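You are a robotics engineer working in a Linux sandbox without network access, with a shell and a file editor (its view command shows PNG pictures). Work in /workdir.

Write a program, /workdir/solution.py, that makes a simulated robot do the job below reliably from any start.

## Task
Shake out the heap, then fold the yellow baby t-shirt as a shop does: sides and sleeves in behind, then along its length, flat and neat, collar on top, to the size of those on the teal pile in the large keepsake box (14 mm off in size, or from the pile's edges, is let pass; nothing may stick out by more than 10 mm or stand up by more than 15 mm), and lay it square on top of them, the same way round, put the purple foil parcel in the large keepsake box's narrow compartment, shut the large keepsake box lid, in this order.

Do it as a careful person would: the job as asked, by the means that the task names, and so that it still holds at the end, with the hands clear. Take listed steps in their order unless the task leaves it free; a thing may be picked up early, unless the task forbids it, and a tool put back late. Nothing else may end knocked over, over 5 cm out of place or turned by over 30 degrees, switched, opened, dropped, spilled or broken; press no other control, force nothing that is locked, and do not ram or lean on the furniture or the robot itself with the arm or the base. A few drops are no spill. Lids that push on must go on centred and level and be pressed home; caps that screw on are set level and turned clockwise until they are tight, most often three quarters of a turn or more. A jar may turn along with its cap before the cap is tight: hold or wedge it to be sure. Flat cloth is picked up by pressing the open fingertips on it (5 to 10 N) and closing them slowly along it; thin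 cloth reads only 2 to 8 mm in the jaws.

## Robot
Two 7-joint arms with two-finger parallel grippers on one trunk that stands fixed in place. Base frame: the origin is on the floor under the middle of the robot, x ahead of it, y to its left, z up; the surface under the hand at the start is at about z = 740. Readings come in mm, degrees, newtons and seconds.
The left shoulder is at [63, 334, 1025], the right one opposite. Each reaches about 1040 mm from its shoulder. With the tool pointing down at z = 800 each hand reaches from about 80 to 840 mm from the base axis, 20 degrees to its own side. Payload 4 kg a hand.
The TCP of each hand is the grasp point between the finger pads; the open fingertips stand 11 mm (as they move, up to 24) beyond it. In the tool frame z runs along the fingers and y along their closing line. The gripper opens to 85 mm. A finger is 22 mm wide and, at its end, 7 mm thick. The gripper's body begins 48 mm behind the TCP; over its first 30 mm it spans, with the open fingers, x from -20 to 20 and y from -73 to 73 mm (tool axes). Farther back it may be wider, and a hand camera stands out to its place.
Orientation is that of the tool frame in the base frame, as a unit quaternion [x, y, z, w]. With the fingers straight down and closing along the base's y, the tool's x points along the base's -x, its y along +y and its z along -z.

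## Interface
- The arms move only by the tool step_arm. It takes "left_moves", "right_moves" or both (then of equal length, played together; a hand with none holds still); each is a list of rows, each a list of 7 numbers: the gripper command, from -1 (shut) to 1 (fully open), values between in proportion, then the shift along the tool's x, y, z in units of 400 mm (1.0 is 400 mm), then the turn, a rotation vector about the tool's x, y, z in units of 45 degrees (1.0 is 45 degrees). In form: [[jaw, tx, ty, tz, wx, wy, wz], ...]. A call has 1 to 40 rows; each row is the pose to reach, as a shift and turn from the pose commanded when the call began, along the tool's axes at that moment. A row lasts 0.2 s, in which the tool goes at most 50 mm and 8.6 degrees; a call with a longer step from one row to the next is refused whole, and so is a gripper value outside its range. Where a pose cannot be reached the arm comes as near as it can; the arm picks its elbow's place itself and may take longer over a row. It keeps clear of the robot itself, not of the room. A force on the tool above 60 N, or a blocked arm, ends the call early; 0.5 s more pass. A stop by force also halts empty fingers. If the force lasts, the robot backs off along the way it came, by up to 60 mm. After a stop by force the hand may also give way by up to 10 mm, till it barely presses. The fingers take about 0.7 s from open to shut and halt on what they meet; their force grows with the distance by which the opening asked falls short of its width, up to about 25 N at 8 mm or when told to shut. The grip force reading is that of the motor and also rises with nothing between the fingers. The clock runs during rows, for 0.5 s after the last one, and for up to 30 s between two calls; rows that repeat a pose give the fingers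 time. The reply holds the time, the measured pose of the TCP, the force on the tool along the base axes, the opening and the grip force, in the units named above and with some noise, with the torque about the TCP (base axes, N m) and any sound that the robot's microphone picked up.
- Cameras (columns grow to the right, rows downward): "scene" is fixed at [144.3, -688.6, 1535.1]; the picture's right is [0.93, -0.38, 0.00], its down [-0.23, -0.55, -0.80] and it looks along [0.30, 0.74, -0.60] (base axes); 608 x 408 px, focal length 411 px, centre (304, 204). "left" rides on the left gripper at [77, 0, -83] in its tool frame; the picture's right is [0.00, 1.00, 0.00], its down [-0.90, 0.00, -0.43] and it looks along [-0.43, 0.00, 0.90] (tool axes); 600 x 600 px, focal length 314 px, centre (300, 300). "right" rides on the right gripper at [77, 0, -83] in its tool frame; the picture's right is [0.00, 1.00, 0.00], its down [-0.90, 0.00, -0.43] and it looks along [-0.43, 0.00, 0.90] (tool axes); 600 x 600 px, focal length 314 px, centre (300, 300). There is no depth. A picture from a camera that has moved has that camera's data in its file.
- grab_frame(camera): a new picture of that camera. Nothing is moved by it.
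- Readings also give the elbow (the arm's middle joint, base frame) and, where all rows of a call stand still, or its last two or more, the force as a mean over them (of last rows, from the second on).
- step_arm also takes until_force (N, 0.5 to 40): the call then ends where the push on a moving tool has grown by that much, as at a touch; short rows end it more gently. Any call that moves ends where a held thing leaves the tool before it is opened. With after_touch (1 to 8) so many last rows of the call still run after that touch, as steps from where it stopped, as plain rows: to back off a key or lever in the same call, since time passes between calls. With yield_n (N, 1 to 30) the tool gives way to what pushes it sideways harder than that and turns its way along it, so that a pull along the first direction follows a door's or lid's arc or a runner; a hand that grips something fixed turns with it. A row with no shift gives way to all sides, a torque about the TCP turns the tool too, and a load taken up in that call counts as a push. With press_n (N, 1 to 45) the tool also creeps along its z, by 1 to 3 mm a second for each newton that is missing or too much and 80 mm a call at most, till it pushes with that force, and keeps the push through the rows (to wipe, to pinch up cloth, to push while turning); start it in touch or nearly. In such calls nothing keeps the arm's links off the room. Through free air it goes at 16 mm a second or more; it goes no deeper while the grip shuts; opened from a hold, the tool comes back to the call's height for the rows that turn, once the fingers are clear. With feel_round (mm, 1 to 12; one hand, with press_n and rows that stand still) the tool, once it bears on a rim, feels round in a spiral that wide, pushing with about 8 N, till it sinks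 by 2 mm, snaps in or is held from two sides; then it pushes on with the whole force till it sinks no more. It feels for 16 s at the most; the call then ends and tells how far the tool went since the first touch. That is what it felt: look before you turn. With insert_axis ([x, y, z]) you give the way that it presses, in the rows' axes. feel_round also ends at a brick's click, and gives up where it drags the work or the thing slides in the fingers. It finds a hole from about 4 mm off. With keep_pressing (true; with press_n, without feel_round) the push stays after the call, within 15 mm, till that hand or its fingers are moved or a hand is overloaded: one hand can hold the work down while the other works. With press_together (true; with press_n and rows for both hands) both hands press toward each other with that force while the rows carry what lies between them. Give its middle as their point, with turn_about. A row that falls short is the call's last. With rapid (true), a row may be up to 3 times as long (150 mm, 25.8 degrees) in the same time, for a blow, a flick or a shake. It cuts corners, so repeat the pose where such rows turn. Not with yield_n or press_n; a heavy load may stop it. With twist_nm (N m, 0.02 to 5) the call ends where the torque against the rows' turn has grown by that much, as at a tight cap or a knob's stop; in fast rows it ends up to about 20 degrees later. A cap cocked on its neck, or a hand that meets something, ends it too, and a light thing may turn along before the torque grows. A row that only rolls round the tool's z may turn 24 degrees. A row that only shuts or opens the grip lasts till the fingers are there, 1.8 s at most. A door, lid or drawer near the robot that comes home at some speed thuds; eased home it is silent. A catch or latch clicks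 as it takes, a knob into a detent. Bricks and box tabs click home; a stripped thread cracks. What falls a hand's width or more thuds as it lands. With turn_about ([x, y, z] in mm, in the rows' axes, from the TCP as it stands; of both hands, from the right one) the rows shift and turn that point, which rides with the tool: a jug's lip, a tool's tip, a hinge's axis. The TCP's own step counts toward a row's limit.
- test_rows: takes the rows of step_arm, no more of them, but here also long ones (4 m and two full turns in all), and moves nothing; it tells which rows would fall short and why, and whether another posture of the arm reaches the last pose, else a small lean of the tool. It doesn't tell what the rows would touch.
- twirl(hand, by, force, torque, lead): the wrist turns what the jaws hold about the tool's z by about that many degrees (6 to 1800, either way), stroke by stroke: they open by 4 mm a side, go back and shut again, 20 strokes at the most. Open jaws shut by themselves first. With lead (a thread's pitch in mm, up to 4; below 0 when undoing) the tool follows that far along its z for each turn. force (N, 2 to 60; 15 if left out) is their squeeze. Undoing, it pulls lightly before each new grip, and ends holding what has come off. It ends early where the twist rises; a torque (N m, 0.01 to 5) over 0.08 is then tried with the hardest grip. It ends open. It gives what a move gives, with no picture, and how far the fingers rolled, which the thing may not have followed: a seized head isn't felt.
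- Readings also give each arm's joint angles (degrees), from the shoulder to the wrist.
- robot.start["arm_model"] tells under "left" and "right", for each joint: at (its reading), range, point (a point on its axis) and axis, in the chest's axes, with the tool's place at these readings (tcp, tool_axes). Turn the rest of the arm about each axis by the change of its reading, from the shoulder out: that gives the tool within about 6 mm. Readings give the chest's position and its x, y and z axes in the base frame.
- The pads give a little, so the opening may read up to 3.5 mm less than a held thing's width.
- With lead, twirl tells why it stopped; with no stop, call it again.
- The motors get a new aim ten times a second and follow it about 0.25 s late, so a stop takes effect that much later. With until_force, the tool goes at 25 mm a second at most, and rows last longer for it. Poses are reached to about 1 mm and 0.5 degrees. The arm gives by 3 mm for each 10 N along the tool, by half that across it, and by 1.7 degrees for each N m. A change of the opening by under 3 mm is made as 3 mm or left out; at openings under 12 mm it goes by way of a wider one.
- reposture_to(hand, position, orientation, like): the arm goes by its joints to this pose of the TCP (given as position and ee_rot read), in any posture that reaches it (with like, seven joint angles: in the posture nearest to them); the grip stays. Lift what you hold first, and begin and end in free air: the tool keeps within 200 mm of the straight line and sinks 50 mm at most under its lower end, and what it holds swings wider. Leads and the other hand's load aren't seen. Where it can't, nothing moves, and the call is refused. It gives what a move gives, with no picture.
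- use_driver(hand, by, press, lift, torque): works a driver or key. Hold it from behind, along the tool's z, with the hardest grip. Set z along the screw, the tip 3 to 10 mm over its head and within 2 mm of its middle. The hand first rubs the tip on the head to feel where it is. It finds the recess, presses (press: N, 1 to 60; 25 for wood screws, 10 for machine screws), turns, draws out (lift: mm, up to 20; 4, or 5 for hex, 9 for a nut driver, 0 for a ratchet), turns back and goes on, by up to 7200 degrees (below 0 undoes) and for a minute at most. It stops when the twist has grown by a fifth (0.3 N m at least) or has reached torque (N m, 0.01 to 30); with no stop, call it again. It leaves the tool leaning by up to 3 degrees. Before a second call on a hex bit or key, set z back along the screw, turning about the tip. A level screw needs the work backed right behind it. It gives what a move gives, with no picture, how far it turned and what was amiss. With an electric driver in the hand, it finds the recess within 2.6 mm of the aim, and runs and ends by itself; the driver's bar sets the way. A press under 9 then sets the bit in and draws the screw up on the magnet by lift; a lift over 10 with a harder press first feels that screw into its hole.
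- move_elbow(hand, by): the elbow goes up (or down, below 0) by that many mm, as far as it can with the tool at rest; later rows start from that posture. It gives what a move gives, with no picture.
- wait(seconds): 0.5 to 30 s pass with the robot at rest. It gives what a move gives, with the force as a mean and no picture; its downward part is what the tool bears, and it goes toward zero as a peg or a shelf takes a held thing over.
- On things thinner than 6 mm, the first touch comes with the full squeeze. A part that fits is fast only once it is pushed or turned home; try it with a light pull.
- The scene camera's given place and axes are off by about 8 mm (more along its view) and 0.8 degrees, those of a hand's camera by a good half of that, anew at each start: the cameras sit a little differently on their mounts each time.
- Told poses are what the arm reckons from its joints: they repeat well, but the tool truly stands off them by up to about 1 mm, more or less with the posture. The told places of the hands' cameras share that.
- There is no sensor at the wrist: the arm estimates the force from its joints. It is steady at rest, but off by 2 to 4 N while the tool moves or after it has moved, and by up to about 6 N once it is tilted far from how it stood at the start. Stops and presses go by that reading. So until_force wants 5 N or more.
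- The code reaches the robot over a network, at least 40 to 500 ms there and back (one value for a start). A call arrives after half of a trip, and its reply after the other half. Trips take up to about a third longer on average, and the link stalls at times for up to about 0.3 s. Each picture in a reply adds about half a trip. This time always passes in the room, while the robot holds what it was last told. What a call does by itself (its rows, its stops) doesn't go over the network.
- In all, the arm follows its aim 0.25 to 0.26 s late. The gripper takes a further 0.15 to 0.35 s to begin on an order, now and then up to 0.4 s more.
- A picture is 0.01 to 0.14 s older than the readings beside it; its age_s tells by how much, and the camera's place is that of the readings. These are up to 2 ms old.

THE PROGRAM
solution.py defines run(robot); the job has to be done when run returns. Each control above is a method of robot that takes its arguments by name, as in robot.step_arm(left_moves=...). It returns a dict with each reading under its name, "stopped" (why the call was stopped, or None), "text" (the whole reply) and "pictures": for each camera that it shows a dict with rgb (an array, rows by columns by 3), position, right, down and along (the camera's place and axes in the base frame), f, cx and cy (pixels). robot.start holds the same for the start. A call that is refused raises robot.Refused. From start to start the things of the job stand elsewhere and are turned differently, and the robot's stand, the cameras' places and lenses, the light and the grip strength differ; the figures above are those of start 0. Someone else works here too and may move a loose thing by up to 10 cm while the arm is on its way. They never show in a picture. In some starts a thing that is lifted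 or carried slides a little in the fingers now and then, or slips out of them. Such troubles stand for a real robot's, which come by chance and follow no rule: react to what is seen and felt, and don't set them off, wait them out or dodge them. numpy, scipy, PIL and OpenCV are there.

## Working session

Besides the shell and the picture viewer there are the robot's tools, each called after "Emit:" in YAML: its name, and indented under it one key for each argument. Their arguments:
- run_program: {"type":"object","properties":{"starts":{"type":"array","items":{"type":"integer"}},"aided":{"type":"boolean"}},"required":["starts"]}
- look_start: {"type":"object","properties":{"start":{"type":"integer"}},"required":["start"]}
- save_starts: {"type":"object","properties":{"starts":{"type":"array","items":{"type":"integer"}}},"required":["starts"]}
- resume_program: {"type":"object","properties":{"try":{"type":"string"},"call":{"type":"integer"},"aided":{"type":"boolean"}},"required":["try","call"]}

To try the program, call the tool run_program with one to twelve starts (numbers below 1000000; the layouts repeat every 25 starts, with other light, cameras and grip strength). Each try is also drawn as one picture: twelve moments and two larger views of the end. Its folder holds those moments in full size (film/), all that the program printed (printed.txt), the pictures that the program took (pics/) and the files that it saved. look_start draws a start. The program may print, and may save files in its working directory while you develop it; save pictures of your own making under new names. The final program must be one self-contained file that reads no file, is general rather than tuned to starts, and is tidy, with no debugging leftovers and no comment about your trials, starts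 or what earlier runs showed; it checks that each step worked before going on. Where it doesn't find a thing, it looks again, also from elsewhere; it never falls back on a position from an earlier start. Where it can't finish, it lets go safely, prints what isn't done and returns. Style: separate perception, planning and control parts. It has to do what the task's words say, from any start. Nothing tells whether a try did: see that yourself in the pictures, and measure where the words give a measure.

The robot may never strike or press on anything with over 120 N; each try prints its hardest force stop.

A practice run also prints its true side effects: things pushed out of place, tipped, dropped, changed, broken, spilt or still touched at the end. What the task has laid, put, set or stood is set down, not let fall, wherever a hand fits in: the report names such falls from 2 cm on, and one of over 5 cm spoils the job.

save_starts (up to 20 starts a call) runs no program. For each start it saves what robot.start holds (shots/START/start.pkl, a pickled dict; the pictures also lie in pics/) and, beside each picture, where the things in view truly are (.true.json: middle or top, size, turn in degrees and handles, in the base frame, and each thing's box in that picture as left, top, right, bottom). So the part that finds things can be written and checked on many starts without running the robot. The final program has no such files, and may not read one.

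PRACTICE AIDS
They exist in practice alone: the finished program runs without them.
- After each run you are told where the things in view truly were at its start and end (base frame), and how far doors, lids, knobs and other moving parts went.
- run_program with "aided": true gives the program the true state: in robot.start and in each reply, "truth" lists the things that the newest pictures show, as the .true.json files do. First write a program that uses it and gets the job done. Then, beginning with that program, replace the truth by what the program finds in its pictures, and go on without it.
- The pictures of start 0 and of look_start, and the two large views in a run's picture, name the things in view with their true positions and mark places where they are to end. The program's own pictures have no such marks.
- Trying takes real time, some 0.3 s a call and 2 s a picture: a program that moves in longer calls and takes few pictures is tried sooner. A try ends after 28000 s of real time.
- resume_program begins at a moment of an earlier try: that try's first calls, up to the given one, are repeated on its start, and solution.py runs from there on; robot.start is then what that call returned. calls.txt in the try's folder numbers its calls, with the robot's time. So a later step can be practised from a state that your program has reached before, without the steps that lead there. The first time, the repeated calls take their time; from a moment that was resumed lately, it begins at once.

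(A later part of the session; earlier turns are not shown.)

```bash
cd /workdir; head -c 29000 src/p4_job.py
```

```text
# ======================================================================================
# The job
# ======================================================================================

STATIONS = ((400., 365., 490., 0.), (450., 365., 410., 80.), (450., 250., 410., -80.),
            (430., 600., 450., 40.), (580., 400., 470., 0.), (400., 170., 500., -20.))
FOLDING_ROUNDS = 5
SAFE_SHARE = .9             # of each limit, as long as there are many rounds left
SPREADING_MOVES = 12
LAYING_TRIES = 4
LAYING_PLAY = 6.            # how far a corner may seem off before the shirt is laid anew
STRIP_HALF = 76.            # half the shirt's width once its sides are folded in
HEM_CREASE = 70.            # where the hands aim the sides' folds, which come out wider
SLEEVE_CREASE = 74.
GRIP_HALF = 52.             # half the hands' distance in the last fold
ALOFT = (145., 390.)        # (u, height) over the lane at which the shirt is shaken, and from there laid by...
BY_ENDS = ((-5., 340.), (5., 270.), (120., 190.), (260., 60.), (310., 25.), (322., 12.))
BY_HEM = ((-5., 380.), (0., 315.), (275., 52.), (337., 20.), (352., 7.))
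BY_SHOULDERS = ((0., 375.), (8., 300.), (130., 215.), (300., 70.), (370., 22.), (385., 8.))
GENTLE_SLACK = (0., 0., 0., 8., 12., 12.)
PARCEL_JAWS = (36., 32.3)   # a light squeeze of the parcel as it stands, or as it lies on its side


class Job:
    def __init__(self, robot):
        self.table = NOMINAL_TABLE
        self.planner = Planner(robot.start, Room(self.table))
        self.hands = Hands(robot, self.planner)
        self.bounds = self.box = self.pile = self.parcel = self.shirt = self.lane = None

    # ---- looking -----------------------------------------------------------------------

    def furnish(self, parcel=True, **box_state):
        self.planner.room = Room(self.table, self.box, self.parcel if parcel else None, **box_state)

    def send(self, hand, goal, opening=None, beside=None, later=()):
        """One hand goes to a pose, and the other out of its way, also for its later poses."""
        parking = self.planner.parking(OTHER[hand], goal if beside is None else beside, [goal, *later])
        self.hands.travel({hand: goal, OTHER[hand]: parking}, opening)

    def nearer_hand(self, point):
        return 'left' if point[1] > 0 else 'right'

    def inspect(self, hand, target, distance, sight=-UP, roll=None):
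        self.send(hand, self.planner.viewpoint(hand, target, distance, sight, roll), WIDE_OPEN, target)
        return self.hands.look(hand)

    def overviews(self):
        """Pictures of the whole table, more of them each time they are asked for."""
        views = {hand: [] for hand in HANDS}
        for count, (x, y, height, roll) in enumerate(STATIONS, 1):
            goals = {hand: pose((x, SIDE[hand] * y, self.table + height), SIDE[hand] * roll, 11., 0.) for hand in HANDS}
            self.hands.travel(goals, WIDE_OPEN)
            for hand in HANDS:
                views[hand].append(self.hands.look(hand))
            if count >= 3:
                yield views

    def search(self, find, name):
        """Look over the whole table till `find` makes something of the pictures."""
        for views in self.overviews():
            found = find(views['left'] + views['right'])
            if found is not None:
                return found
        raise Setback(f'the {name} was not found')

    def on_table(self, point):
        near, far, right, left = self.bounds
        return near - 20. < point[0] < far and right < point[1] < left

    def parcel_in(self, pictures):
        """The parcel on the table or, where it has fallen there, on the pile."""
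        places = [(self.table, lambda at: self.on_table(at) and not inside_box(self.box, at))]
        if self.pile:
            places.append((self.pile.origin[2] + SHIRT_THICKNESS, lambda at: length(self.pile.local(at)[:2]) < 95.))
        return next(filter(None, (find_parcel(p, *place) for p in pictures for place in places)), None)

    def shirt_in(self, pictures):
        return locate_shirt(pictures, self.table, self.bounds, self.box)

    def survey(self):
        """Find the table, box, shirt and parcel, and learn how the cameras sit."""
        x, y, height, roll = STATIONS[0]
        for hand in HANDS:
            self.hands.reposture(hand, pose((x, SIDE[hand] * y, self.table + height), roll, 11.))
        for views in self.overviews():
            pictures = views['left'] + views['right']
            self.bounds, self.box = find_table(pictures, self.table), locate_box(pictures, self.table)
            if self.bounds and self.box:
                self.parcel, self.shirt = self.parcel_in(pictures), self.shirt_in(pictures)
                if self.parcel and self.shirt is not None:
                    break
        else:
            raise Setback('the box, the shirt and the parcel were not all found')
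        self.choose_lane()
        for hand, target, roll in (('right', self.shirt, None), ('right', self.shirt, 60.),
                                   ('left', self.parcel.origin, None), ('left', self.lane.at(250., 0.), 0.)):
            views[hand].append(self.inspect(hand, target, 310., roll=roll))
        self.feel_table()
        for hand in HANDS:
            self.hands.mount[hand] = calibrate_mount([p.raw for p in views[hand]], self.table)
        self.parcel = self.parcel_in([Picture(p.raw, self.hands.mount['left']) for p in views['left'][::-1]]) or self.parcel
        self.measure_box()
        self.choose_lane()

    def choose_lane(self):
        self.furnish()
        self.lane = plan_lane(self.table, self.bounds[0], self.box, self.parcel, self.hands.robot.start)

    def feel_table(self):
        hand, spot = 'left', self.lane.at(200., 0., 25.)
        self.hands.travel({hand: pose(spot + 30. * UP, self.lane.yaw)}, 0.)
        above = self.hands.pose[hand]
        self.hands.follow({hand: [shifted(above, -35. * UP)]})
        height = self.hands.touch_down(hand, 40.)
        self.hands.follow({hand: [above]})
        if height is None:
            raise Setback('the table was not felt')
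        self.table = height

    def box_view(self, box, distance=400.):
        return self.inspect('right', box.at(-10., 0., BOX_HEIGHT), distance, roll=box.yaw)

    def measure_box(self, covered=False):
        """Place box and pile exactly, wherever they stand by now; a covered pile is taken to go with the box."""
        aim = self.box
        for distance in (400., 460., 360., 500.):
            picture = self.box_view(aim, distance)
            rough = locate_box([picture], self.table, covered) or self.box
            box = refine_box(picture, [rough, self.box])
            pile = box and (Frame(box.at(*self.box.local(self.pile.origin)), box.yaw) if covered else find_pile(picture, box))
            aim = box or rough
            if pile:
                self.box, self.pile = box, pile
                self.furnish()
                if length((box.origin - picture.place)[:2]) < 160.:
                    return
        raise Setback('the box and its pile could not be measured')

    def keep_track(self, pictures):
        """Notice, in pictures taken for the shirt, that the parcel or the box has been moved."""
        parcel = self.parcel_in(pictures)
        parcel_moved = parcel and length(parcel.origin - self.parcel.origin) > 25.
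        box_moved = any(pile_moved(p, self.pile) for p in pictures)
        if parcel_moved:
            self.parcel = parcel
        if box_moved:
            self.measure_box()
        if parcel_moved or box_moved:
            self.choose_lane()

    def shirt_outline(self):
        """The shirt's outline, wherever it lies on the table."""
        for _ in range(3):
            if length(self.shirt - self.lane.at(230., 0.)) < 170.:
                hand, target, distance, roll = 'left', self.lane.at(230., 0.), 500., self.lane.yaw
                sights = [tilt * heading(roll) - UP for tilt in (.14, -.2)]
            else:
                hand, target, distance, roll = self.nearer_hand(self.shirt - self.box.origin), self.shirt, 350., None
                sights = [-UP, .35 * heading(60.) - UP]
            pictures = [self.inspect(hand, target, distance, sight, roll) for sight in sights]
            self.keep_track(pictures)
            found = self.shirt_in(pictures)
            if found is None:
                self.shirt = self.search(self.shirt_in, 'shirt')
                continue
            footprint = Footprint(pictures, found, self.bounds, self.box)
            if footprint.cut_off:
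                pictures.append(self.inspect(hand, footprint.middle - 40. * heading(0.), 570.))
                footprint = Footprint(pictures, found, self.bounds, self.box)
            self.shirt = footprint.middle
            return footprint
        raise Setback('the shirt was not found')

    def measure_stack(self):
        diagonal = self.pile.axes[0] - self.pile.axes[1]
        return Stack([self.inspect('right', self.pile.at(0., 0., 20.), 310., tilt * diagonal - UP, self.pile.yaw)
                      for tilt in (.2, 0., -.2)], self.pile)

    # ---- shaking out -------------------------------------------------------------------

    def take_cloth(self, runs, opening, press=3.5):
        """Pinch the cloth at the first poses of the hands' runs."""
        grips = {hand: run[0] for hand, run in runs.items()}
        goals = {hand: shifted(grip, HOVER * UP) for hand, grip in grips.items()}
        for hand, run in runs.items():
            goals.setdefault(OTHER[hand], self.planner.parking(OTHER[hand], run[0], run))
        self.hands.travel(goals, opening)
        for deeper in (0., 1.5):
            if self.hands.pinch(grips, opening, press + deeper):
                return
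            self.hands.release(grips, opening, rise=40.)
        raise Setback('the cloth slipped from the pinch')

    def carry_cloth(self, ways, *args, **options):
        holding = [hand for hand in ways if self.hands.opening[hand] == 0]
        self.hands.carry(ways, *args, **options)
        if not all(self.hands.holds_cloth(hand) for hand in holding):
            raise Setback('the shirt slipped from a hand')

    def take_end(self, footprint, ends):
        """With the right hand, pinch the first of these ends of the shirt, or another where that is out of reach."""
        alternatives = []
        for rank, end in enumerate(ends):
            inward = bearing(footprint.middle - end)
            runs, costs = self.planner.grip_options('right', [end + 10. * heading(inward)], [inward - 18., inward + 162.], 90., 40., 12.)
            alternatives.append({'right': (runs, costs + 55. * (rank > 0))})
        self.take_cloth(self.planner.decide(alternatives, 40.), 40.)

    def take_edge(self, ends):
        """Pinch two places of an edge, one in each hand; returns the hands' poses as turned square to the lane."""
        ends = sorted(ends, key=lambda end: -self.lane.local(end)[1])
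        turn = wrap(self.lane.yaw + 90. - bearing(ends[0] - ends[1]))
        runs = self.planner.edge_grips(ends, turn, self.lane.at(ALOFT[0], 0.))
        self.take_cloth(runs, 38.)
        return {hand: turned(run[0], UP, turn) for hand, run in runs.items()}

    def hang_up(self):
        """Lift what the right hand has pinched, past the box, to where the left can get at it."""
        grip = self.hands.pose['right']
        hang = np.array([max(self.bounds[0] + 135., 420.), np.clip(self.lane.origin[1] - 50., -60., 150.), self.table + 510.])
        if hang[1] < self.box.at(0., BOX_HALF[1])[1] + 80.:
            hang[0] = min(hang[0], self.box.at(-30., BOX_HALF[1])[0])
        way = [shifted(grip, (-20., 0., 160.))]
        for v, height, roll, lean, toward in ((-BOX_HALF[1] - 130., 470., grip[3], 30., 0.), (0., 540., 60., 55., 40.)):
            point = self.box.at(-40., v, height)
            if grip[1] - 60. < point[1] < hang[1] - 80.:
                way.append(pose(point, roll, lean, toward))
        way.append(pose(hang, 90., 55., 75.))
        self.carry_cloth({'right': way, 'left': [self.planner.parking('left', hang, way)] * len(way)},
                         (15., 15., 15., 15., 12., 12.), 45.)

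    def catch_low_end(self, pick):
        """With the left hand, take a low end of the hanging shirt: the outer (max) or the inner one (min)."""
        grip, drop = self.hands.pose['right'][:3], FULL_DROP
        for depth in (20., 40., 40., 55.):
            pictures = []
            for view in plan_side_views(self.planner, grip, drop):
                self.hands.travel({'left': view}, WIDE_OPEN)
                pictures.append(self.hands.look('left'))
            tips = hanging_tips(pictures, grip)
            if not tips:
                drop = FULL_DROP - 90. * (drop == FULL_DROP)
                continue
            goal = withdrawn(np.r_[pick(tips, key=lambda tip: tip[0] + tip[1]) + 26. * UP, view[3:]], -depth)
            self.hands.opening['left'] = 60.
            self.hands.carry({'left': [withdrawn(goal, 100.), goal]}, (0., 0., 0., 4., 4., 4.), 30.)
            with suppress(Setback):
                self.hands.set_jaws(['left'], 0.)
            if self.hands.holds_cloth('left'):
                return
            self.hands.follow({'left': [withdrawn(self.hands.pose['left'], 120.)]}, 30., 60.)
        raise Setback('the hanging shirt was not caught')

    def shake_and_lay(self, held, lifts, lays, opening=24., wipe=40.):
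        """Raise the shirt between both hands, shake it and draw it over the table's edge onto the lane."""
        half = length(self.hands.pose['left'][:3] - self.hands.pose['right'][:3]) / 2
        self.carry_cloth(self.planner.abreast(self.lane, half, lifts, held), (0., 0., 0., 12., 14., 14.))
        self.hands.shake(HANDS, heading(self.lane.yaw))
        self.carry_cloth(self.planner.abreast(self.lane, half, lays, held), (0., 0., 0., 12., 14., 14.))
        self.shirt = self.lane.at(230., 0.)
        self.hands.release(HANDS, opening, wipe * heading(self.lane.yaw))

    def lay_by_ends(self, footprint, ends, pick):
        """Hang the shirt up by one end, catch its low end and lay it by both."""
        self.take_end(footprint, ends)
        self.hang_up()
        self.catch_low_end(pick)
        held = {hand: pose(UP, self.lane.yaw - SIDE[hand] * 90., 18.) for hand in HANDS}
        self.shake_and_lay(held, [(ALOFT[0], ALOFT[1] + 20.)], BY_ENDS, 38., 12.)

    def lay_by_edge(self, ends, lays):
        """Lay the shirt anew by two places of an edge, which comes to lie farthest off."""
        self.shake_and_lay(self.take_edge(ends), [(np.mean(self.lane.local(ends)[:, 0]) / 2 + 80., 160.), ALOFT], lays)

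    def lay_by_hem(self, hem, width):
        self.lay_by_edge(hem.at(9., np.array([1., -1.]) * (width / 2 - 16.)), BY_HEM)

    def lay_by_shoulders(self, flat):
        along = np.arange(-30., 120.)
        self.lay_by_edge([flat.frame.at(along[flat.footprint.covers(flat.frame.at(along, v)).argmax()] + 12., v)
                          for v in (85., -85.)], BY_SHOULDERS)

    def spread_shirt(self):
        """Shake the shirt out till it lies flat on its face with the collar toward the robot."""
        leniency, hangings, went_wrong = 1., 0, False
        for _ in range(SPREADING_MOVES):
            footprint = self.shirt_outline()
            hem, width = not went_wrong and find_hem(footprint) or (None, None)
            try:
                if hem and abs(wrap(hem.yaw - self.lane.yaw)) < 90.:
                    self.lay_by_hem(hem, width)
                elif hem and footprint.print_area > 60:
                    self.lay_by_ends(footprint, [hem.at(*extreme(footprint, hem, .3, -1.))], max)
                elif hem and (flat := FlatShirt(footprint, hem, width)).flaw < 3.:
                    if flat.flaw < leniency:
                        return flat
                    leniency += .2
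                    self.lay_by_shoulders(flat)
                elif not went_wrong and (cuffs := spread_cuffs(footprint, self.lane)):
                    self.lay_by_edge(cuffs, BY_ENDS)
                else:
                    ends = loose_ends(footprint, self.lane, hangings)
                    hangings += 1
                    self.lay_by_ends(footprint, np.roll(ends, -int(went_wrong), 0), max if hangings % 4 else min)
                went_wrong = False
            except Setback:
                self.put_down_cloth()
                went_wrong = True
        raise Setback('the shirt could not be spread flat')

    # ---- folding -----------------------------------------------------------------------

    def turn_over(self, frame, u, v, crease, drop, wipe):
        """One hand pinches an edge at (u, v) and turns it over to the other side of a lengthwise crease."""
        points = frame.at(u, [v, 2 * np.sign(v) * crease - v])
        hand, run = self.planner.either_hand(points, [frame.yaw, frame.yaw + 180.], 32., play=45., stiffness=14.)
        self.take_cloth({hand: run}, 32.)
        self.carry_cloth({hand: flip_arc(*run, drop, 35.)}, (0., 0., 0., 0., 18., 18.), 25.)
        self.hands.release([hand], 20., wipe * unit(points[1] - points[0]) + 8. * UP)

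    def fold_side(self, frame, side, footprint):
        """Fold in one side, first at the hem and then by the sleeve; returns the outline that is left."""
        for _ in range(6):
            corner, sleeve = extreme(footprint, frame, 1., side), extreme(footprint, frame, 0., side, (30., 200.))
            try:
                if side * corner[1] > 100.:
                    self.turn_over(frame, corner[0] - 17., corner[1] - side * 4., HEM_CREASE, 11., 22.)
                elif side * sleeve[1] > 112.:
                    self.turn_over(frame, sleeve[0] + 12., sleeve[1] - side * 8., SLEEVE_CREASE, 13., 25.)
                else:
                    return footprint
            except Setback:
                self.let_go(30.)
            footprint = self.shirt_outline()
        raise Setback('a side of the shirt would not stay folded')

    def stroke_in(self, strip, side, u, edge):
        """Rake a bulging edge inward with the open fingertips."""
        drag = np.clip(12. + 2. * (edge - STRIP_HALF), 20., 50.)
        points = strip.at(u, side * (edge + np.array([4., -12., -12. - drag])), [36., 8., 6.])
        hand, run = self.planner.either_hand(points, [strip.yaw + 90., strip.yaw - 90.], 36., play=20., lean_most=30.)
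        self.send(hand, shifted(run[0], 25. * UP), 36., later=run)
        self.hands.follow({hand: [*run, shifted(run[-1], 50. * UP)]}, 12.)

    def pat(self, frame, spots, depth, opening, favourite):
        """Press the cloth down with the open fingertips, to that height over the frame."""
        hand, run = self.planner.either_hand([frame.at(*spot, depth) for spot in spots], [frame.yaw], opening,
                                             favourite, lean_most=30., stiffness=60.)
        self.send(hand, shifted(run[0], 60. * UP), opening, later=run)
        self.hands.follow({hand: [shifted(at, above * UP) for at in run for above in (45., 11., 0., 0., 45.)]}, 25.)

    def neaten_strip(self, frame, footprint):
        """Bring the folded sides to an even width and pat them flat."""
        stations = np.arange(70., 311., 10.)
        for _ in range(3):
            frame = strip_frame(footprint, frame)
            edges = {side: reach_across(footprint, frame, side, stations) for side in (1, -1)}
            bulging = [side for side, edge in edges.items() if edge.max() > STRIP_HALF + 4.]
            if not bulging:
                break
            for side in bulging:
                widest = edges[side].max()
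                self.stroke_in(frame, side, np.median(stations[edges[side] > widest - 2.]), widest)
            footprint = self.shirt_outline()
        self.pat(frame, [(70., 30.), (70., -30.), (105., 0.), (135., 25.), (135., -25.), (235., -35.), (235., 35.)], 3., 44., 'left')

    def take_hem(self, frame):
        """Pinch the hem of the shirt whose sides are folded; returns that strip's frame and the hands' further ways."""
        for _ in range(3):
            footprint = self.shirt_outline()
            strip = strip_frame(footprint, frame)
            end = reach_along(footprint, strip, 0.)
            half = np.clip(min(reach_across(footprint, strip, side, end - 20.) for side in (1, -1)) - 12., 47., GRIP_HALF)
            hem_u = {hand: reach_along(footprint, strip, side * half) - 10. for hand, side in SIDE.items()}
            self.measure_box()
            self.furnish(hollow=True)
            try:
                runs = plan_last_fold(self.planner, strip, self.pile, hem_u, half)
                self.take_cloth(runs, 37.)
                return strip, runs
            except Setback:
                self.let_go(37.)
                self.furnish()
        raise Setback('the hem could not be taken')

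    def gather_shoulders(self, strip, runs):
        """With the hem in the hands, take up the shoulders from under it, and lift a little.

        A hand has missed its shoulder if it holds no more than before and cloth still lies under it.
        """
        hem_only = {hand: self.hands.width(hand) for hand in HANDS}
        self.hands.scoop({hand: run[2] for hand, run in runs.items()}, {hand: run[3] for hand, run in runs.items()}, SHOULDER_BITE + 6.)
        self.carry_cloth({hand: [shifted((2 * run[2] + run[3]) / 3, by @ strip.axes) for by in ((15., 0., 45.), (62., 0., 95.))]
                          for hand, run in runs.items()}, GENTLE_SLACK, 32.)
        pictures = [self.hands.look(hand) for hand in HANDS]
        for hand, run in runs.items():
            if nearest_cloth(pictures, strip, strip.local(run[2, :3])[1]) < 30. and self.hands.width(hand) < hem_only[hand] + 1.8:
                raise Setback('the shoulders were not caught')

    def fold_onto_pile(self, frame):
        """Bring the hem to the shoulders, lift both and draw the shirt onto the pile, so that its front comes up."""
        strip, runs = self.take_hem(frame)
        self.carry_cloth({hand: flip_arc(run[0], shifted(run[2], 2. * strip.axes[0]), 12., 0.) for hand, run in runs.items()},
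                         GENTLE_SLACK, 32.)
        self.gather_shoulders(strip, runs)
        self.carry_cloth({hand: run[4:9] for hand, run in runs.items()}, GENTLE_SLACK, 32.)
        if any(pile_moved(self.hands.look(hand), self.pile) for hand in HANDS):
            raise Setback('the box has been moved')
        self.lay_squarely({hand: run[8:] for hand, run in runs.items()})
        self.hands.unpinch(heading(self.pile.yaw))
        with suppress(Setback):
            self.smooth_collar()
        self.furnish()

    def lay_squarely(self, runs):
        """Draw the hanging shirt onto the pile and look; while it lies amiss, lift it off and aim anew."""
        corners = np.array(list(product((-.5, .5), (-.5, .5), (0.,)))) * np.r_[PILE_SIZE, 0.]
        for _ in range(LAYING_TRIES - 1):
            self.carry_cloth({hand: run[1:-1] for hand, run in runs.items()}, GENTLE_SLACK, 32.)
            held = np.mean([run[-3, :3] for run in runs.values()], 0)
            lies = held_shirt_frame([self.hands.look(hand) for hand in HANDS], self.pile, held)
            if lies and abs(self.pile.local(lies.at(*corners.T)) - corners).max() < LAYING_PLAY:
                return self.carry_cloth({hand: run[-4:-2] for hand, run in runs.items()}, GENTLE_SLACK, 32.)
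            if lies:
                shift = np.clip(.85 * self.pile.local(lies.origin), -12., 12.)
                lies = Frame(self.pile.at(*shift), self.pile.yaw + np.clip(.85 * wrap(lies.yaw - self.pile.yaw), -9., 9.))
                runs = {hand: transposed(run, lies, self.pile) for hand, run in runs.items()}
            self.carry_cloth({hand: run[[-1, 0]] for hand, run in runs.items()}, GENTLE_SLACK, 32.)
        self.carry_cloth({hand: run[1:-2] for hand, run in runs.items()}, GENTLE_SLACK, 32.)

    def smooth_collar(self):
        """Stroke over the collar, toward the hinge, and so lay down what of it stands."""
        hand, run = self.planner.either_hand(self.pile.at([32., 40., 76.], 0., [34., 21., 17.]), [self.pile.yaw, self.pile.yaw + 180.],
                                             46., 'right', play=30., lean_most=35.)
        self.send(hand, shifted(run[0], 50. * UP), 46., later=run)
        self.hands.follow({hand: [*run, shifted(run[-1], (-10., 0., 60.) @ self.pile.axes)]}, 12.)

    def neaten_stack(self):
        """Pat down what stands up on the pile; returns how the shirt lies in the end."""
        stack = self.measure_stack()
        for _ in range(2):
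            spots = stack.bumps(SHIRT_THICKNESS + 10., ((-56., -48.), (66., 48.)))
            if stack.flaws()['standing up'] < .85 or not spots or stack.flaws()['shape'] > 2.:
                break
            self.furnish(hollow=True)
            self.pat(self.pile, spots, 6., 36., 'right')
            self.furnish()
            stack = self.measure_stack()
        return stack

    def stack_shirt(self):
        """Fold the shirt onto the pile, anew if need be; returns what is still amiss."""
        for rounds_left in reversed(range(FOLDING_ROUNDS)):
            try:
                flat = self.spread_shirt()
                footprint = flat.footprint
                for side in (-1, 1):
                    footprint = self.fold_side(flat.frame, side, footprint)
                self.neaten_strip(flat.frame, footprint)
                self.fold_onto_pile(flat.frame)
                stack = self.neaten_stack()
                print(f'The shirt lies on the pile: {stack}.')
                flaws = [name for name, share in stack.flaws().items() if share > (SAFE_SHARE if rounds_left > 2 else 1.)]
                if not flaws or not rounds_left:
                    return flaws
                print(f"Folding anew, to mend its {', '.join(flaws)}.")
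            except Setback as setback:
                print(f'Folding anew, as {setback}.')
                self.put_down_cloth()
            self.take_shirt_back()
        raise Setback('the shirt could not be folded')

    # ---- parcel and lid ----------------------------------------------------------------

    def slot(self):
        return Frame(self.box.at(0., SLOT_OFFSET + 1.5, SLOT_FLOOR), self.box.yaw)

    def measure_parcel(self):
        """Look at the parcel closely, wherever it lies by now."""
        self.furnish(parcel=False)
        for distance in (300., 480., 300.):
            hand = self.nearer_hand(self.parcel.origin + (0., 100., 0.))
            seen = self.parcel_in([self.inspect(hand, self.parcel.origin, distance)])
            if seen:
                return seen
            if distance > 400.:
                self.parcel = self.search(self.parcel_in, 'parcel')
        raise Setback('the parcel was not found')

    def take_parcel(self, hand, pick):
        self.send(hand, shifted(pick, HOVER * UP), 70.)
        seen = self.parcel_in([self.hands.look(hand)])
        if not seen or length(seen.origin - self.parcel.origin) > 6. or abs(wrap(seen.yaw - self.parcel.yaw, 180.)) > 6.:
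            self.parcel = seen or self.parcel
            raise Setback('the parcel has been moved')
        if self.hands.follow({hand: [pick]}, 5., until_force=8.):
            raise Setback('a finger came down on something')
        for opening in PARCEL_JAWS:
            self.hands.set_jaws([hand], opening)
            if self.hands.holds_parcel(hand):
                break
        self.hands.follow({hand: [shifted(pick, 70. * UP)]}, 20.)
        if not self.hands.holds_parcel(hand):
            raise Setback('the parcel was missed')

    def set_down_parcel(self, hand, place, in_box):
        """Lower the held parcel till it stands, and let go; not where something is in the way."""
        over = self.table + BOX_HEIGHT + 60. - self.hands.pose[hand][2]
        if in_box and over > 0:
            self.hands.follow({hand: [shifted(self.hands.pose[hand], over * UP)]}, 30.)
        self.send(hand, shifted(place, 80. * UP))
        if not self.hands.holds_parcel(hand):
            raise Setback('the parcel slipped from the hand')
        if in_box and pile_moved(self.hands.look(hand), self.pile, covered=True):
            return False
        self.hands.follow({hand: [shifted(place, 62. * UP)]}, 20.)
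        height = self.hands.touch_down(hand, 72.)
        if height is not None and height > place[2] + 6.:
            height = self.hands.touch_down(hand, height - place[2] + 10.)
        landed = not in_box or height is not None and height - place[2] < 16.
        if landed:
            self.hands.set_jaws([hand], PARCEL_SIZE[1] + 6.)
        self.hands.follow({hand: [shifted(place, 80. * UP)]}, 15.)
        return landed

    def move_parcel(self):
        """Bring the parcel to its compartment, or to a place from which that is easier; returns whether it is in."""
        self.parcel = self.measure_parcel()
        self.f
```

```bash
cd /workdir; tail -c +29001 src/p4_job.py
```

```text
urnish(parcel=False, hollow=inside_box(self.box, self.parcel.origin))
        relay = Frame(self.lane.at(190., -60.), self.lane.yaw)
        plans = [(*plan_transfer(self.planner, hand, self.parcel, target), hand, target is not relay)
                 for hand in HANDS for target in (self.slot(), relay)]
        (pick, place), _, hand, direct = min(plans, key=lambda plan: plan[1] + 5. * (not plan[3]))
        self.take_parcel(hand, pick)
        if direct and self.set_down_parcel(hand, place, True):
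            self.parcel = self.slot()
            return parcel_in_slot(self.inspect('right', self.parcel.at(0., 0., PARCEL_SIZE[2]), 300., roll=self.box.yaw), self.parcel)
        self.set_down_parcel(hand, np.r_[relay.at(0., 0., PARCEL_SIZE[2] - PARCEL_BITE), place[3:]] if direct else place, False)
        self.parcel = relay
        if direct:
            self.measure_box(covered=True)
        return False

    def stow_parcel(self):
        for _ in range(8):
            try:
                if self.move_parcel():
                    return
            except Setback:
                self.let_go(70.)
        raise Setback('the parcel could not be put in')

    def shut_lid(self):
        for _ in range(3):
            with suppress(Setback):
                self.measure_box(covered=True)
            try:
                self.planner.room = Room(self.table)
                hand, way = plan_lid(self.planner, self.box)
                self.furnish()
                self.send(hand, way[0], 60., self.box.origin, way[1:])
                self.hands.follow({hand: way[1:2]}, 20.)
                self.hands.set_jaws([hand], LID_JAWS)
                self.hands.follow({hand: way[2:-2]}, 22.)
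                self.hands.follow({hand: way[-2:]}, 10.)
            except Setback:
                self.let_go(60.)
            if lid_is_shut(self.box_view(self.box), self.box):
                return
        raise Setback('the lid could not be shut')

    # ---- setbacks ----------------------------------------------------------------------

    def let_go(self, opening):
        """Open the jaws, and draw back the hands that are low."""
        self.hands.wait(.5)
        with suppress(Setback):
            self.hands.follow({hand: [here, here, withdrawn(here, 60. * (here[2] < self.table + 160.))]
                               for hand, here in self.hands.pose.items()}, 30., opening)

    def put_down_cloth(self):
        """Lay what the hands still hold on the lane, and let go."""
        self.hands.wait(.5)
        aloft = [hand for hand in HANDS if self.hands.opening[hand] == 0 and self.hands.holds_cloth(hand)
                 and self.hands.pose[hand][2] > self.table + 45.]
        with suppress(Setback):
            if aloft:
                hand, other, here = aloft[0], OTHER[aloft[0]], self.hands.pose[aloft[0]]
                way = [self.planner.arms[hand].unwound(pose(self.lane.at(u, 0., height), self.lane.yaw - SIDE[hand] * 45., 20., 0.))
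                       for u, height in ((140., 440.), (60., 310.), (290., 60.), (360., 15.))]
                lifted = np.r_[here[:2], max(here[2], way[0][2]), (here[3:] + way[0][3:]) / 2]
                self.hands.set_jaws([other], 40.)
                self.hands.travel({other: self.planner.parking(other, self.lane.origin, [here, lifted, *way])})
                self.hands.carry({hand: [lifted, way[0]]}, (20., 20., 10., 20., 20., 20.))
                self.hands.shake([hand], heading(self.lane.yaw))
                self.hands.carry({hand: way[1:]}, (10., 10., 0., 20., 14., 14.))
                self.shirt = self.lane.at(230., 0.)
        self.let_go(40.)
        self.furnish()

    def shoulders_in_box(self):
        """Two places on the shirt in the box that the hands can get at, as near its shoulders as may be; or None."""
        with suppress(Setback):
            stack = self.measure_stack()
            self.furnish(hollow=True)
            u, v, height = stack.surface.T
            points = self.pile.at(u, v, np.maximum(height - 5., 0.))
            points = points[inside_box(self.box, points, -30.) & (self.planner.room.distance(self.pile.at(u, v)) > 36.)]
            if len(points):
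                return [points[length((points - self.pile.at(stack.bounds[1, 0] - 38., side * GRIP_HALF))[:, :2]).argmin()]
                        for side in (1, -1)]

    def lift_from_box(self, hands):
        self.carry_cloth({hand: [shifted(self.hands.pose[hand], (-60., 0., 170.) @ self.pile.axes)] for hand in hands})
        self.furnish()

    def take_shirt_back(self):
        """Lift the shirt out of the box, if it lies there, and lay it on the lane: by its shoulders, or else anyhow."""
        for two_handed in (True, False):
            if not (ends := self.shoulders_in_box()):
                break
            with suppress(Setback):
                if two_handed:
                    held = self.take_edge(ends)
                    self.lift_from_box(HANDS)
                    self.shake_and_lay(held, [ALOFT], BY_SHOULDERS)
                    break
                options = self.planner.grip_options('right', ends[:1], [self.pile.yaw], lean_most=30., stiffness=60.)
                self.take_cloth(self.planner.decide([{'right': options}], 40.), 40., 7.)
                self.lift_from_box(['right'])
            self.put_down_cloth()
        self.furnish()


def run(robot):
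    job = Job(robot)
    steps = [('looking over the table', job.survey), ('folding the shirt onto the pile', job.stack_shirt),
             ('putting the parcel in', job.stow_parcel), ('shutting the lid', job.shut_lid)]
    for done, (name, step) in enumerate(steps):
        try:
            flaws = step()
        except Setback as setback:
            job.let_go(60.)
            print(f"Stopped, as {setback}. Not done: {'; '.join(name for name, _ in steps[done:])}.")
            return
        if flaws:
            print(f"Not done well enough: {name} ({', '.join(flaws)}).")
```

Emit:
run_program:
  starts: [4614,4603,4604,4606,4609,4611,4613,4615,4617,4618,4620,4621]

```text
start 4614: the program ran to its end; ended at 1970 s after 828 calls; force stops 8, the hardest at 63 N; side effects: none; picture: runs/038_start4614/film.png
truly, at the start (base frame, mm): yellow baby t-shirt middle [399.0, -679.0, 772.0], its own corners (two of the hem, then the upper outer ends) [[377.0, -616.0, 742.0], [382.0, -659.0, 742.0], [332.0, -744.0, 745.0], [498.0, -666.0, 741.0]], the middle of its top edge [424.0, -767.0, 749.0], 24% lying open; purple foil parcel middle [423.0, 278.0, 758.0], turned 43.0 degrees; large keepsake box's narrow compartment top [415.0, -444.0, 782.0], turned -74.0 degrees; large keepsake box lid middle [538.0, -304.0, 942.0], turned to 102.0 degrees (shut 0.0, open 102.0)
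truly, at the end (base frame, mm): yellow baby t-shirt middle [304.0, 10.0, 759.0], its own corners (two of the hem, then the upper outer ends) [[208.0, -20.0, 742.0], [269.0, 5.0, 741.0], [282.0, 62.0, 742.0], [275.0, -60.0, 741.0]], the middle of its top edge [417.0, 23.0, 748.0], 36% lying open; purple foil parcel middle [423.0, 278.0, 758.0], turned 43.0 degrees; large keepsake box's narrow compartment top [415.0, -444.0, 782.0], turned -74.0 degrees; large keepsake box lid middle [538.0, -304.0, 942.0], turned to 102.0 degrees (shut 0.0, open 102.0); folded teal t-shirt middle [376.0, -317.0, 774.0], turned -74.0 degrees; large keepsake box middle [387.0, -347.0, 782.0], turned -74.0 degrees; folded teal t-shirt middle [380.0, -311.0, 754.0], turned -74.0 degrees
truly, parts that move: large keepsake box lid turns from 0 (shut) to 102 (open) degrees: 102 at the start, 102 to 102 on the way, 102 at the end
Folding anew, as the shirt could not be spread flat.
Folding anew, as the shirt could not be spread flat.
Folding anew, as the shirt could not be spread flat.
Folding anew, as the shirt could not be spread flat.
Folding anew, as the shirt could not be spread flat.
Stopped, as the shirt could not be folded. Not done: folding the shirt onto the pile; putting the parcel in; shutting the lid.

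start 4603: the program ran to its end; ended at 394 s after 157 calls; force stops 0; side effects: none; picture: runs/038_start4603/film.png
truly, at the start (base frame, mm): yellow baby t-shirt middle [444.0, -505.0, 772.0], its own corners (two of the hem, then the upper outer ends) [[418.0, -444.0, 742.0], [426.0, -486.0, 742.0], [383.0, -575.0, 745.0], [542.0, -484.0, 741.0]], the middle of its top edge [477.0, -591.0, 749.0], 25% lying open; purple foil parcel middle [482.0, 519.0, 758.0], turned -99.0 degrees; large keepsake box's narrow compartment top [497.0, -208.0, 782.0], turned -117.0 degrees; large keepsake box lid middle [682.0, -188.0, 942.0], turned to 102.0 degrees (shut 0.0, open 102.0)
truly, at the end (base frame, mm): yellow baby t-shirt middle [539.0, -87.0, 796.0], its own corners (two of the hem, then the upper outer ends) [[619.0, -107.0, 794.0], [606.0, -127.0, 794.0], [543.0, -42.0, 801.0], [515.0, -124.0, 794.0]], the middle of its top edge [624.0, -129.0, 791.0], 26% lying open; purple foil parcel middle [496.0, -206.0, 800.0], turned -27.0 degrees; large keepsake box lid middle [541.0, -118.0, 834.0], turned to -0.0 degrees (shut 0.0, open 102.0); large keepsake box middle [541.0, -118.0, 782.0], turned -117.0 degrees; folded teal t-shirt middle [553.0, -88.0, 774.0], turned -116.0 degrees; folded teal t-shirt middle [556.0, -94.0, 754.0], turned -117.0 degrees
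truly, parts that move: large keepsake box lid turns from 0 (shut) to 102 (open) degrees: 102 at the start, -0 to 102 on the way, -0 at the end
The shirt lies on the pile: 181 by 158 mm, 32 mm high, +4 and -8 mm off its middle.

start 4604: the program ran to its end; ended at 441 s after 185 calls; force stops 0; side effects: none; picture: runs/038_start4604/film.png
truly, at the start (base frame, mm): yellow baby t-shirt middle [523.0, -605.0, 772.0], its own corners (two of the hem, then the upper outer ends) [[495.0, -545.0, 742.0], [504.0, -586.0, 742.0], [462.0, -677.0, 745.0], [620.0, -582.0, 741.0]], the middle of its top edge [556.0, -690.0, 749.0], 25% lying open; purple foil parcel middle [555.0, 375.0, 758.0], turned 124.0 degrees; large keepsake box's narrow compartment top [626.0, -361.0, 782.0], turned -82.0 degrees; large keepsake box lid middle [766.0, -239.0, 942.0], turned to 102.0 degrees (shut 0.0, open 102.0)
truly, at the end (base frame, mm): yellow baby t-shirt middle [591.0, -234.0, 795.0], its own corners (two of the hem, then the upper outer ends) [[669.0, -209.0, 795.0], [675.0, -245.0, 794.0], [566.0, -211.0, 796.0], [593.0, -268.0, 795.0]], the middle of its top edge [682.0, -209.0, 798.0], 28% lying open; purple foil parcel middle [624.0, -360.0, 800.0], turned -172.0 degrees; large keepsake box lid middle [610.0, -262.0, 834.0], turned to -0.0 degrees (shut 0.0, open 102.0); folded teal t-shirt middle [604.0, -231.0, 774.0], turned -81.0 degrees; large keepsake box middle [611.0, -262.0, 782.0], turned -82.0 degrees
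truly, parts that move: large keepsake box lid turns from 0 (shut) to 102 (open) degrees: 102 at the start, -0 to 102 on the way, -0 at the end
The shirt lies on the pile: 176 by 159 mm, 30 mm high, +1 and -2 mm off its middle.

start 4606: the program ran to its end; ended at 1062 s after 403 calls; force stops 0; side effects: none; picture: runs/038_start4606/film.png
truly, at the start (base frame, mm): yellow baby t-shirt middle [478.0, -602.0, 772.0], its own corners (two of the hem, then the upper outer ends) [[464.0, -537.0, 742.0], [464.0, -579.0, 742.0], [404.0, -659.0, 745.0], [578.0, -599.0, 741.0]], the middle of its top edge [494.0, -692.0, 749.0], 25% lying open; purple foil parcel middle [541.0, 458.0, 758.0], turned -4.0 degrees; large keepsake box's narrow compartment top [608.0, -382.0, 782.0], turned -89.0 degrees; large keepsake box lid middle [763.0, -279.0, 942.0], turned to 102.0 degrees (shut 0.0, open 102.0)
truly, at the end (base frame, mm): purple foil parcel middle [606.0, -382.0, 800.0], turned 1.0 degrees; large keepsake box lid middle [606.0, -283.0, 834.0], turned to -0.0 degrees (shut 0.0, open 102.0); large keepsake box middle [607.0, -283.0, 782.0], turned -89.0 degrees
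truly, parts that move: large keepsake box lid turns from 0 (shut) to 102 (open) degrees: 102 at the start, -0 to 102 on the way, -0 at the end
The shirt lies on the pile: 200 by 185 mm, 30 mm high, -1 and +8 mm off its middle.
Folding anew, to mend its size, overhang, shape.
The shirt lies on the pile: 175 by 166 mm, 33 mm high, -6 and +5 mm off its middle.

start 4609: the program ran to its end; ended at 1057 s after 370 calls; force stops 0; side effects: none; picture: runs/038_start4609/film.png
truly, at the start (base frame, mm): yellow baby t-shirt middle [533.0, -493.0, 772.0], its own corners (two of the hem, then the upper outer ends) [[504.0, -433.0, 742.0], [514.0, -475.0, 742.0], [475.0, -566.0, 745.0], [630.0, -467.0, 741.0]], the middle of its top edge [570.0, -577.0, 749.0], 25% lying open; purple foil parcel middle [591.0, 515.0, 758.0], turned -88.0 degrees; large keepsake box's narrow compartment top [597.0, -270.0, 782.0], turned -97.0 degrees; large keepsake box lid middle [765.0, -189.0, 942.0], turned to 102.0 degrees (shut 0.0, open 102.0)
truly, at the end (base frame, mm): yellow baby t-shirt middle [598.0, -139.0, 796.0], its own corners (two of the hem, then the upper outer ends) [[668.0, -147.0, 797.0], [671.0, -175.0, 796.0], [572.0, -107.0, 797.0], [579.0, -172.0, 794.0]], the middle of its top edge [690.0, -137.0, 801.0], 28% lying open; purple foil parcel middle [597.0, -268.0, 800.0], turned -7.0 degrees; large keepsake box lid middle [608.0, -170.0, 834.0], turned to -0.0 degrees (shut 0.0, open 102.0); folded teal t-shirt middle [610.0, -138.0, 774.0], turned -97.0 degrees; large keepsake box middle [609.0, -170.0, 782.0], turned -97.0 degrees; folded teal t-shirt middle [614.0, -144.0, 754.0], turned -98.0 degrees
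truly, parts that move: large keepsake box lid turns from 0 (shut) to 102 (open) degrees: 102 at the start, -0 to 102 on the way, -0 at the end
The shirt lies on the pile: 164 by 157 mm, 33 mm high, -4 and +8 mm off its middle.
Folding anew, to mend its size.
The shirt lies on the pile: 172 by 165 mm, 32 mm high, +5 and -2 mm off its middle.

start 4611: the program ran to its end; ended at 2747 s after 989 calls; force stops 0; side effects: none; picture: runs/038_start4611/film.png
truly, at the start (base frame, mm): yellow baby t-shirt middle [557.0, -712.0, 772.0], its own corners (two of the hem, then the upper outer ends) [[515.0, -661.0, 742.0], [534.0, -699.0, 742.0], [518.0, -797.0, 745.0], [645.0, -663.0, 741.0]], the middle of its top edge [613.0, -785.0, 749.0], 25% lying open; purple foil parcel middle [523.0, 241.0, 758.0], turned 82.0 degrees; large keepsake box's narrow compartment top [584.0, -512.0, 782.0], turned -89.0 degrees; large keepsake box lid middle [738.0, -407.0, 942.0], turned to 102.0 degrees (shut 0.0, open 102.0)
truly, at the end (base frame, mm): yellow baby t-shirt middle [658.0, -16.0, 756.0], its own corners (two of the hem, then the upper outer ends) [[535.0, -84.0, 750.0], [703.0, -46.0, 742.0], [658.0, 26.0, 750.0], [638.0, -21.0, 757.0]], the middle of its top edge [761.0, -30.0, 742.0], 34% lying open; purple foil parcel middle [603.0, 255.0, 758.0], turned 82.0 degrees; large keepsake box's narrow compartment top [584.0, -512.0, 782.0], turned -89.0 degrees; large keepsake box lid middle [739.0, -407.0, 942.0], turned to 102.0 degrees (shut 0.0, open 102.0); folded teal t-shirt middle [580.0, -378.0, 774.0], turned -89.0 degrees; folded teal t-shirt middle [584.0, -378.0, 754.0], turned -89.0 degrees; large keepsake box middle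 [582.0, -410.0, 782.0], turned -89.0 degrees
truly, parts that move: large keepsake box lid turns from 0 (shut) to 102 (open) degrees: 102 at the start, 102 to 102 on the way, 102 at the end
Folding anew, as a move ended early: out of reach.
The shirt lies on the pile: 188 by 159 mm, 32 mm high, -2 and +22 mm off its middle.
Folding anew, to mend its overhang, shortfall, sticking out, shape.
Folding anew, as a move ended early: out of reach.
Folding anew, as a move ended early: out of reach.
Folding anew, as a move ended early: out of reach.
Stopped, as the shirt could not be folded. Not done: folding the shirt onto the pile; putting the parcel in; shutting the lid.

start 4613: the program ran to its end; ended at 467 s after 188 calls; force stops 0; side effects: none; picture: runs/038_start4613/film.png
truly, at the start (base frame, mm): yellow baby t-shirt middle [458.0, -519.0, 772.0], its own corners (two of the hem, then the upper outer ends) [[424.0, -462.0, 742.0], [438.0, -502.0, 742.0], [406.0, -596.0, 745.0], [552.0, -485.0, 741.0]], the middle of its top edge [501.0, -600.0, 749.0], 25% lying open; purple foil parcel middle [555.0, 499.0, 758.0], turned 12.0 degrees; large keepsake box's narrow compartment top [561.0, -325.0, 782.0], turned -92.0 degrees; large keepsake box lid middle [721.0, -230.0, 942.0], turned to 102.0 degrees (shut 0.0, open 102.0)
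truly, at the end (base frame, mm): purple foil parcel middle [563.0, -325.0, 800.0], turned -2.0 degrees; large keepsake box lid middle [563.0, -227.0, 834.0], turned to -0.0 degrees (shut 0.0, open 102.0); large keepsake box middle [563.0, -227.0, 782.0], turned -92.0 degrees
truly, parts that move: large keepsake box lid turns from 0 (shut) to 102 (open) degrees: 102 at the start, -0 to 102 on the way, -0 at the end
The shirt lies on the pile: 175 by 162 mm, 32 mm high, +0 and +2 mm off its middle.

start 4615: the program ran to its end; ended at 1244 s after 459 calls; force stops 0; side effects: none; picture: runs/038_start4615/film.png
truly, at the start (base frame, mm): yellow baby t-shirt middle [598.0, -505.0, 772.0], its own corners (two of the hem, then the upper outer ends) [[557.0, -454.0, 742.0], [576.0, -492.0, 742.0], [557.0, -589.0, 745.0], [687.0, -459.0, 741.0]], the middle of its top edge [652.0, -579.0, 749.0], 25% lying open; purple foil parcel middle [625.0, 472.0, 758.0], turned -156.0 degrees; large keepsake box's narrow compartment top [613.0, -282.0, 782.0], turned -92.0 degrees; large keepsake box lid middle [773.0, -187.0, 942.0], turned to 102.0 degrees (shut 0.0, open 102.0)
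truly, at the end (base frame, mm): yellow baby t-shirt middle [601.0, -144.0, 797.0], its own corners (two of the hem, then the upper outer ends) [[683.0, -142.0, 797.0], [671.0, -160.0, 796.0], [594.0, -107.0, 797.0], [589.0, -175.0, 794.0]], the middle of its top edge [697.0, -149.0, 799.0], 28% lying open; purple foil parcel middle [611.0, -282.0, 800.0], turned 178.0 degrees; large keepsake box lid middle [615.0, -183.0, 834.0], turned to -0.0 degrees (shut 0.0, open 102.0); large keepsake box middle [616.0, -183.0, 782.0], turned -92.0 degrees
truly, parts that move: large keepsake box lid turns from 0 (shut) to 102 (open) degrees: 102 at the start, -0 to 102 on the way, -0 at the end
The shirt lies on the pile: 194 by 159 mm, 32 mm high, +1 and -6 mm off its middle.
Folding anew, to mend its size.
The shirt lies on the pile: 178 by 160 mm, 32 mm high, +3 and +7 mm off its middle.

start 4617: the program ran to its end; ended at 1481 s after 533 calls; force stops 0; side effects: none; picture: runs/038_start4617/film.png
truly, at the start (base frame, mm): yellow baby t-shirt middle [530.0, -593.0, 772.0], its own corners (two of the hem, then the upper outer ends) [[497.0, -535.0, 742.0], [510.0, -576.0, 742.0], [477.0, -670.0, 745.0], [624.0, -560.0, 741.0]], the middle of its top edge [572.0, -674.0, 749.0], 25% lying open; purple foil parcel middle [484.0, 436.0, 758.0], turned 119.0 degrees; large keepsake box's narrow compartment top [465.0, -340.0, 782.0], turned -111.0 degrees; large keepsake box lid middle [647.0, -301.0, 942.0], turned to 102.0 degrees (shut 0.0, open 102.0)
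truly, at the end (base frame, mm): yellow baby t-shirt middle [501.0, -206.0, 795.0], its own corners (two of the hem, then the upper outer ends) [[584.0, -214.0, 794.0], [575.0, -259.0, 795.0], [507.0, -181.0, 796.0], [497.0, -238.0, 793.0]], the middle of its top edge [581.0, -241.0, 792.0], 29% lying open; purple foil parcel middle [465.0, -338.0, 800.0], turned 160.0 degrees; large keepsake box lid middle [500.0, -246.0, 834.0], turned to -0.0 degrees (shut 0.0, open 102.0); folded teal t-shirt middle [510.0, -216.0, 774.0], turned -110.0 degrees; large keepsake box middle [501.0, -246.0, 782.0], turned -111.0 degrees; folded teal t-shirt middle [512.0, -224.0, 754.0], turned -111.0 degrees
truly, parts that move: large keepsake box lid turns from 0 (shut) to 102 (open) degrees: 102 at the start, -0 to 102 on the way, -0 at the end
The shirt lies on the pile: 159 by 153 mm, 32 mm high, +44 and +24 mm off its middle.
Folding anew, to mend its size, overhang, shortfall.
The shirt lies on the pile: 172 by 176 mm, 28 mm high, -6 and +0 mm off its middle.
Folding anew, to mend its size.
The shirt lies on the pile: 171 by 166 mm, 30 mm high, +0 and +4 mm off its middle.

start 4618: the program ran to its end; ended at 446 s after 170 calls; force stops 0; side effects: none; picture: runs/038_start4618/film.png
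truly, at the start (base frame, mm): yellow baby t-shirt middle [500.0, -492.0, 772.0], its own corners (two of the hem, then the upper outer ends) [[459.0, -440.0, 742.0], [478.0, -478.0, 742.0], [459.0, -576.0, 745.0], [589.0, -446.0, 741.0]], the middle of its top edge [554.0, -567.0, 749.0], 24% lying open; purple foil parcel middle [430.0, 560.0, 758.0], turned -156.0 degrees; large keepsake box's narrow compartment top [466.0, -255.0, 782.0], turned -102.0 degrees; large keepsake box lid middle [640.0, -187.0, 942.0], turned to 102.0 degrees (shut 0.0, open 102.0)
truly, at the end (base frame, mm): yellow baby t-shirt middle [471.0, -119.0, 796.0], its own corners (two of the hem, then the upper outer ends) [[562.0, -125.0, 800.0], [548.0, -140.0, 797.0], [466.0, -86.0, 805.0], [438.0, -148.0, 794.0]], the middle of its top edge [553.0, -133.0, 803.0], 26% lying open; purple foil parcel middle [467.0, -254.0, 800.0], turned 168.0 degrees; large keepsake box lid middle [485.0, -156.0, 834.0], turned to -0.0 degrees (shut 0.0, open 102.0); folded teal t-shirt middle [489.0, -125.0, 774.0], turned -101.0 degrees; large keepsake box middle [486.0, -156.0, 782.0], turned -101.0 degrees; folded teal t-shirt middle [493.0, -134.0, 754.0], turned -102.0 degrees
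truly, parts that move: large keepsake box lid turns from 0 (shut) to 102 (open) degrees: 102 at the start, -0 to 102 on the way, -0 at the end
The shirt lies on the pile: 170 by 159 mm, 32 mm high, -5 and +0 mm off its middle.

start 4620: the program ran to its end; ended at 430 s after 164 calls; force stops 0; side effects: none; picture: runs/038_start4620/film.png
truly, at the start (base frame, mm): yellow baby t-shirt middle [417.0, -458.0, 772.0], its own corners (two of the hem, then the upper outer ends) [[371.0, -410.0, 742.0], [393.0, -447.0, 742.0], [384.0, -546.0, 745.0], [501.0, -404.0, 741.0]], the middle of its top edge [477.0, -527.0, 749.0], 25% lying open; purple foil parcel middle [460.0, 544.0, 758.0], turned -137.0 degrees; large keepsake box's narrow compartment top [503.0, -279.0, 782.0], turned -79.0 degrees; large keepsake box lid middle [636.0, -149.0, 942.0], turned to 102.0 degrees (shut 0.0, open 102.0)
truly, at the end (base frame, mm): yellow baby t-shirt middle [458.0, -149.0, 796.0], its own corners (two of the hem, then the upper outer ends) [[533.0, -119.0, 794.0], [514.0, -145.0, 793.0], [442.0, -123.0, 797.0], [454.0, -177.0, 799.0]], the middle of its top edge [550.0, -135.0, 786.0], 27% lying open; purple foil parcel middle [502.0, -278.0, 800.0], turned 11.0 degrees; large keepsake box's narrow compartment top [503.0, -281.0, 782.0], turned -79.0 degrees; large keepsake box lid middle [482.0, -181.0, 834.0], turned to -0.0 degrees (shut 0.0, open 102.0); folded teal t-shirt middle [474.0, -151.0, 774.0], turned -78.0 degrees; large keepsake box middle [483.0, -181.0, 782.0], turned -79.0 degrees; folded teal t-shirt middle [479.0, -144.0, 754.0], turned -79.0 degrees
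truly, parts that move: large keepsake box lid turns from 0 (shut) to 102 (open) degrees: 102 at the start, -0 to 102 on the way, -0 at the end
The shirt lies on the pile: 173 by 166 mm, 32 mm high, +0 and +6 mm off its middle.

start 4621: the program ran to its end; ended at 425 s after 173 calls; force stops 0; side effects: none; picture: runs/038_start4621/film.png
truly, at the start (base frame, mm): yellow baby t-shirt middle [491.0, -549.0, 772.0], its own corners (two of the hem, then the upper outer ends) [[441.0, -505.0, 742.0], [466.0, -540.0, 742.0], [465.0, -639.0, 745.0], [570.0, -488.0, 741.0]], the middle of its top edge [557.0, -613.0, 749.0], 24% lying open; purple foil parcel middle [522.0, 495.0, 758.0], turned 97.0 degrees; large keepsake box's narrow compartment top [568.0, -295.0, 782.0], turned -94.0 degrees; large keepsake box lid middle [731.0, -205.0, 942.0], turned to 102.0 degrees (shut 0.0, open 102.0)
truly, at the end (base frame, mm): yellow baby t-shirt middle [560.0, -164.0, 795.0], its own corners (two of the hem, then the upper outer ends) [[636.0, -147.0, 793.0], [633.0, -177.0, 794.0], [546.0, -134.0, 794.0], [557.0, -199.0, 794.0]], the middle of its top edge [654.0, -167.0, 790.0], 28% lying open; purple foil parcel middle [566.0, -294.0, 800.0], turned 176.0 degrees; large keepsake box lid middle [574.0, -195.0, 834.0], turned to -0.0 degrees (shut 0.0, open 102.0); folded teal t-shirt middle [574.0, -164.0, 774.0], turned -93.0 degrees; large keepsake box middle [575.0, -196.0, 782.0], turned -94.0 degrees; folded teal t-shirt middle [578.0, -167.0, 754.0], turned -94.0 degrees
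truly, parts that move: large keepsake box lid turns from 0 (shut) to 102 (open) degrees: 102 at the start, -0 to 102 on the way, -0 at the end
The shirt lies on the pile: 176 by 169 mm, 27 mm high, +2 and -2 mm off its middle.
```

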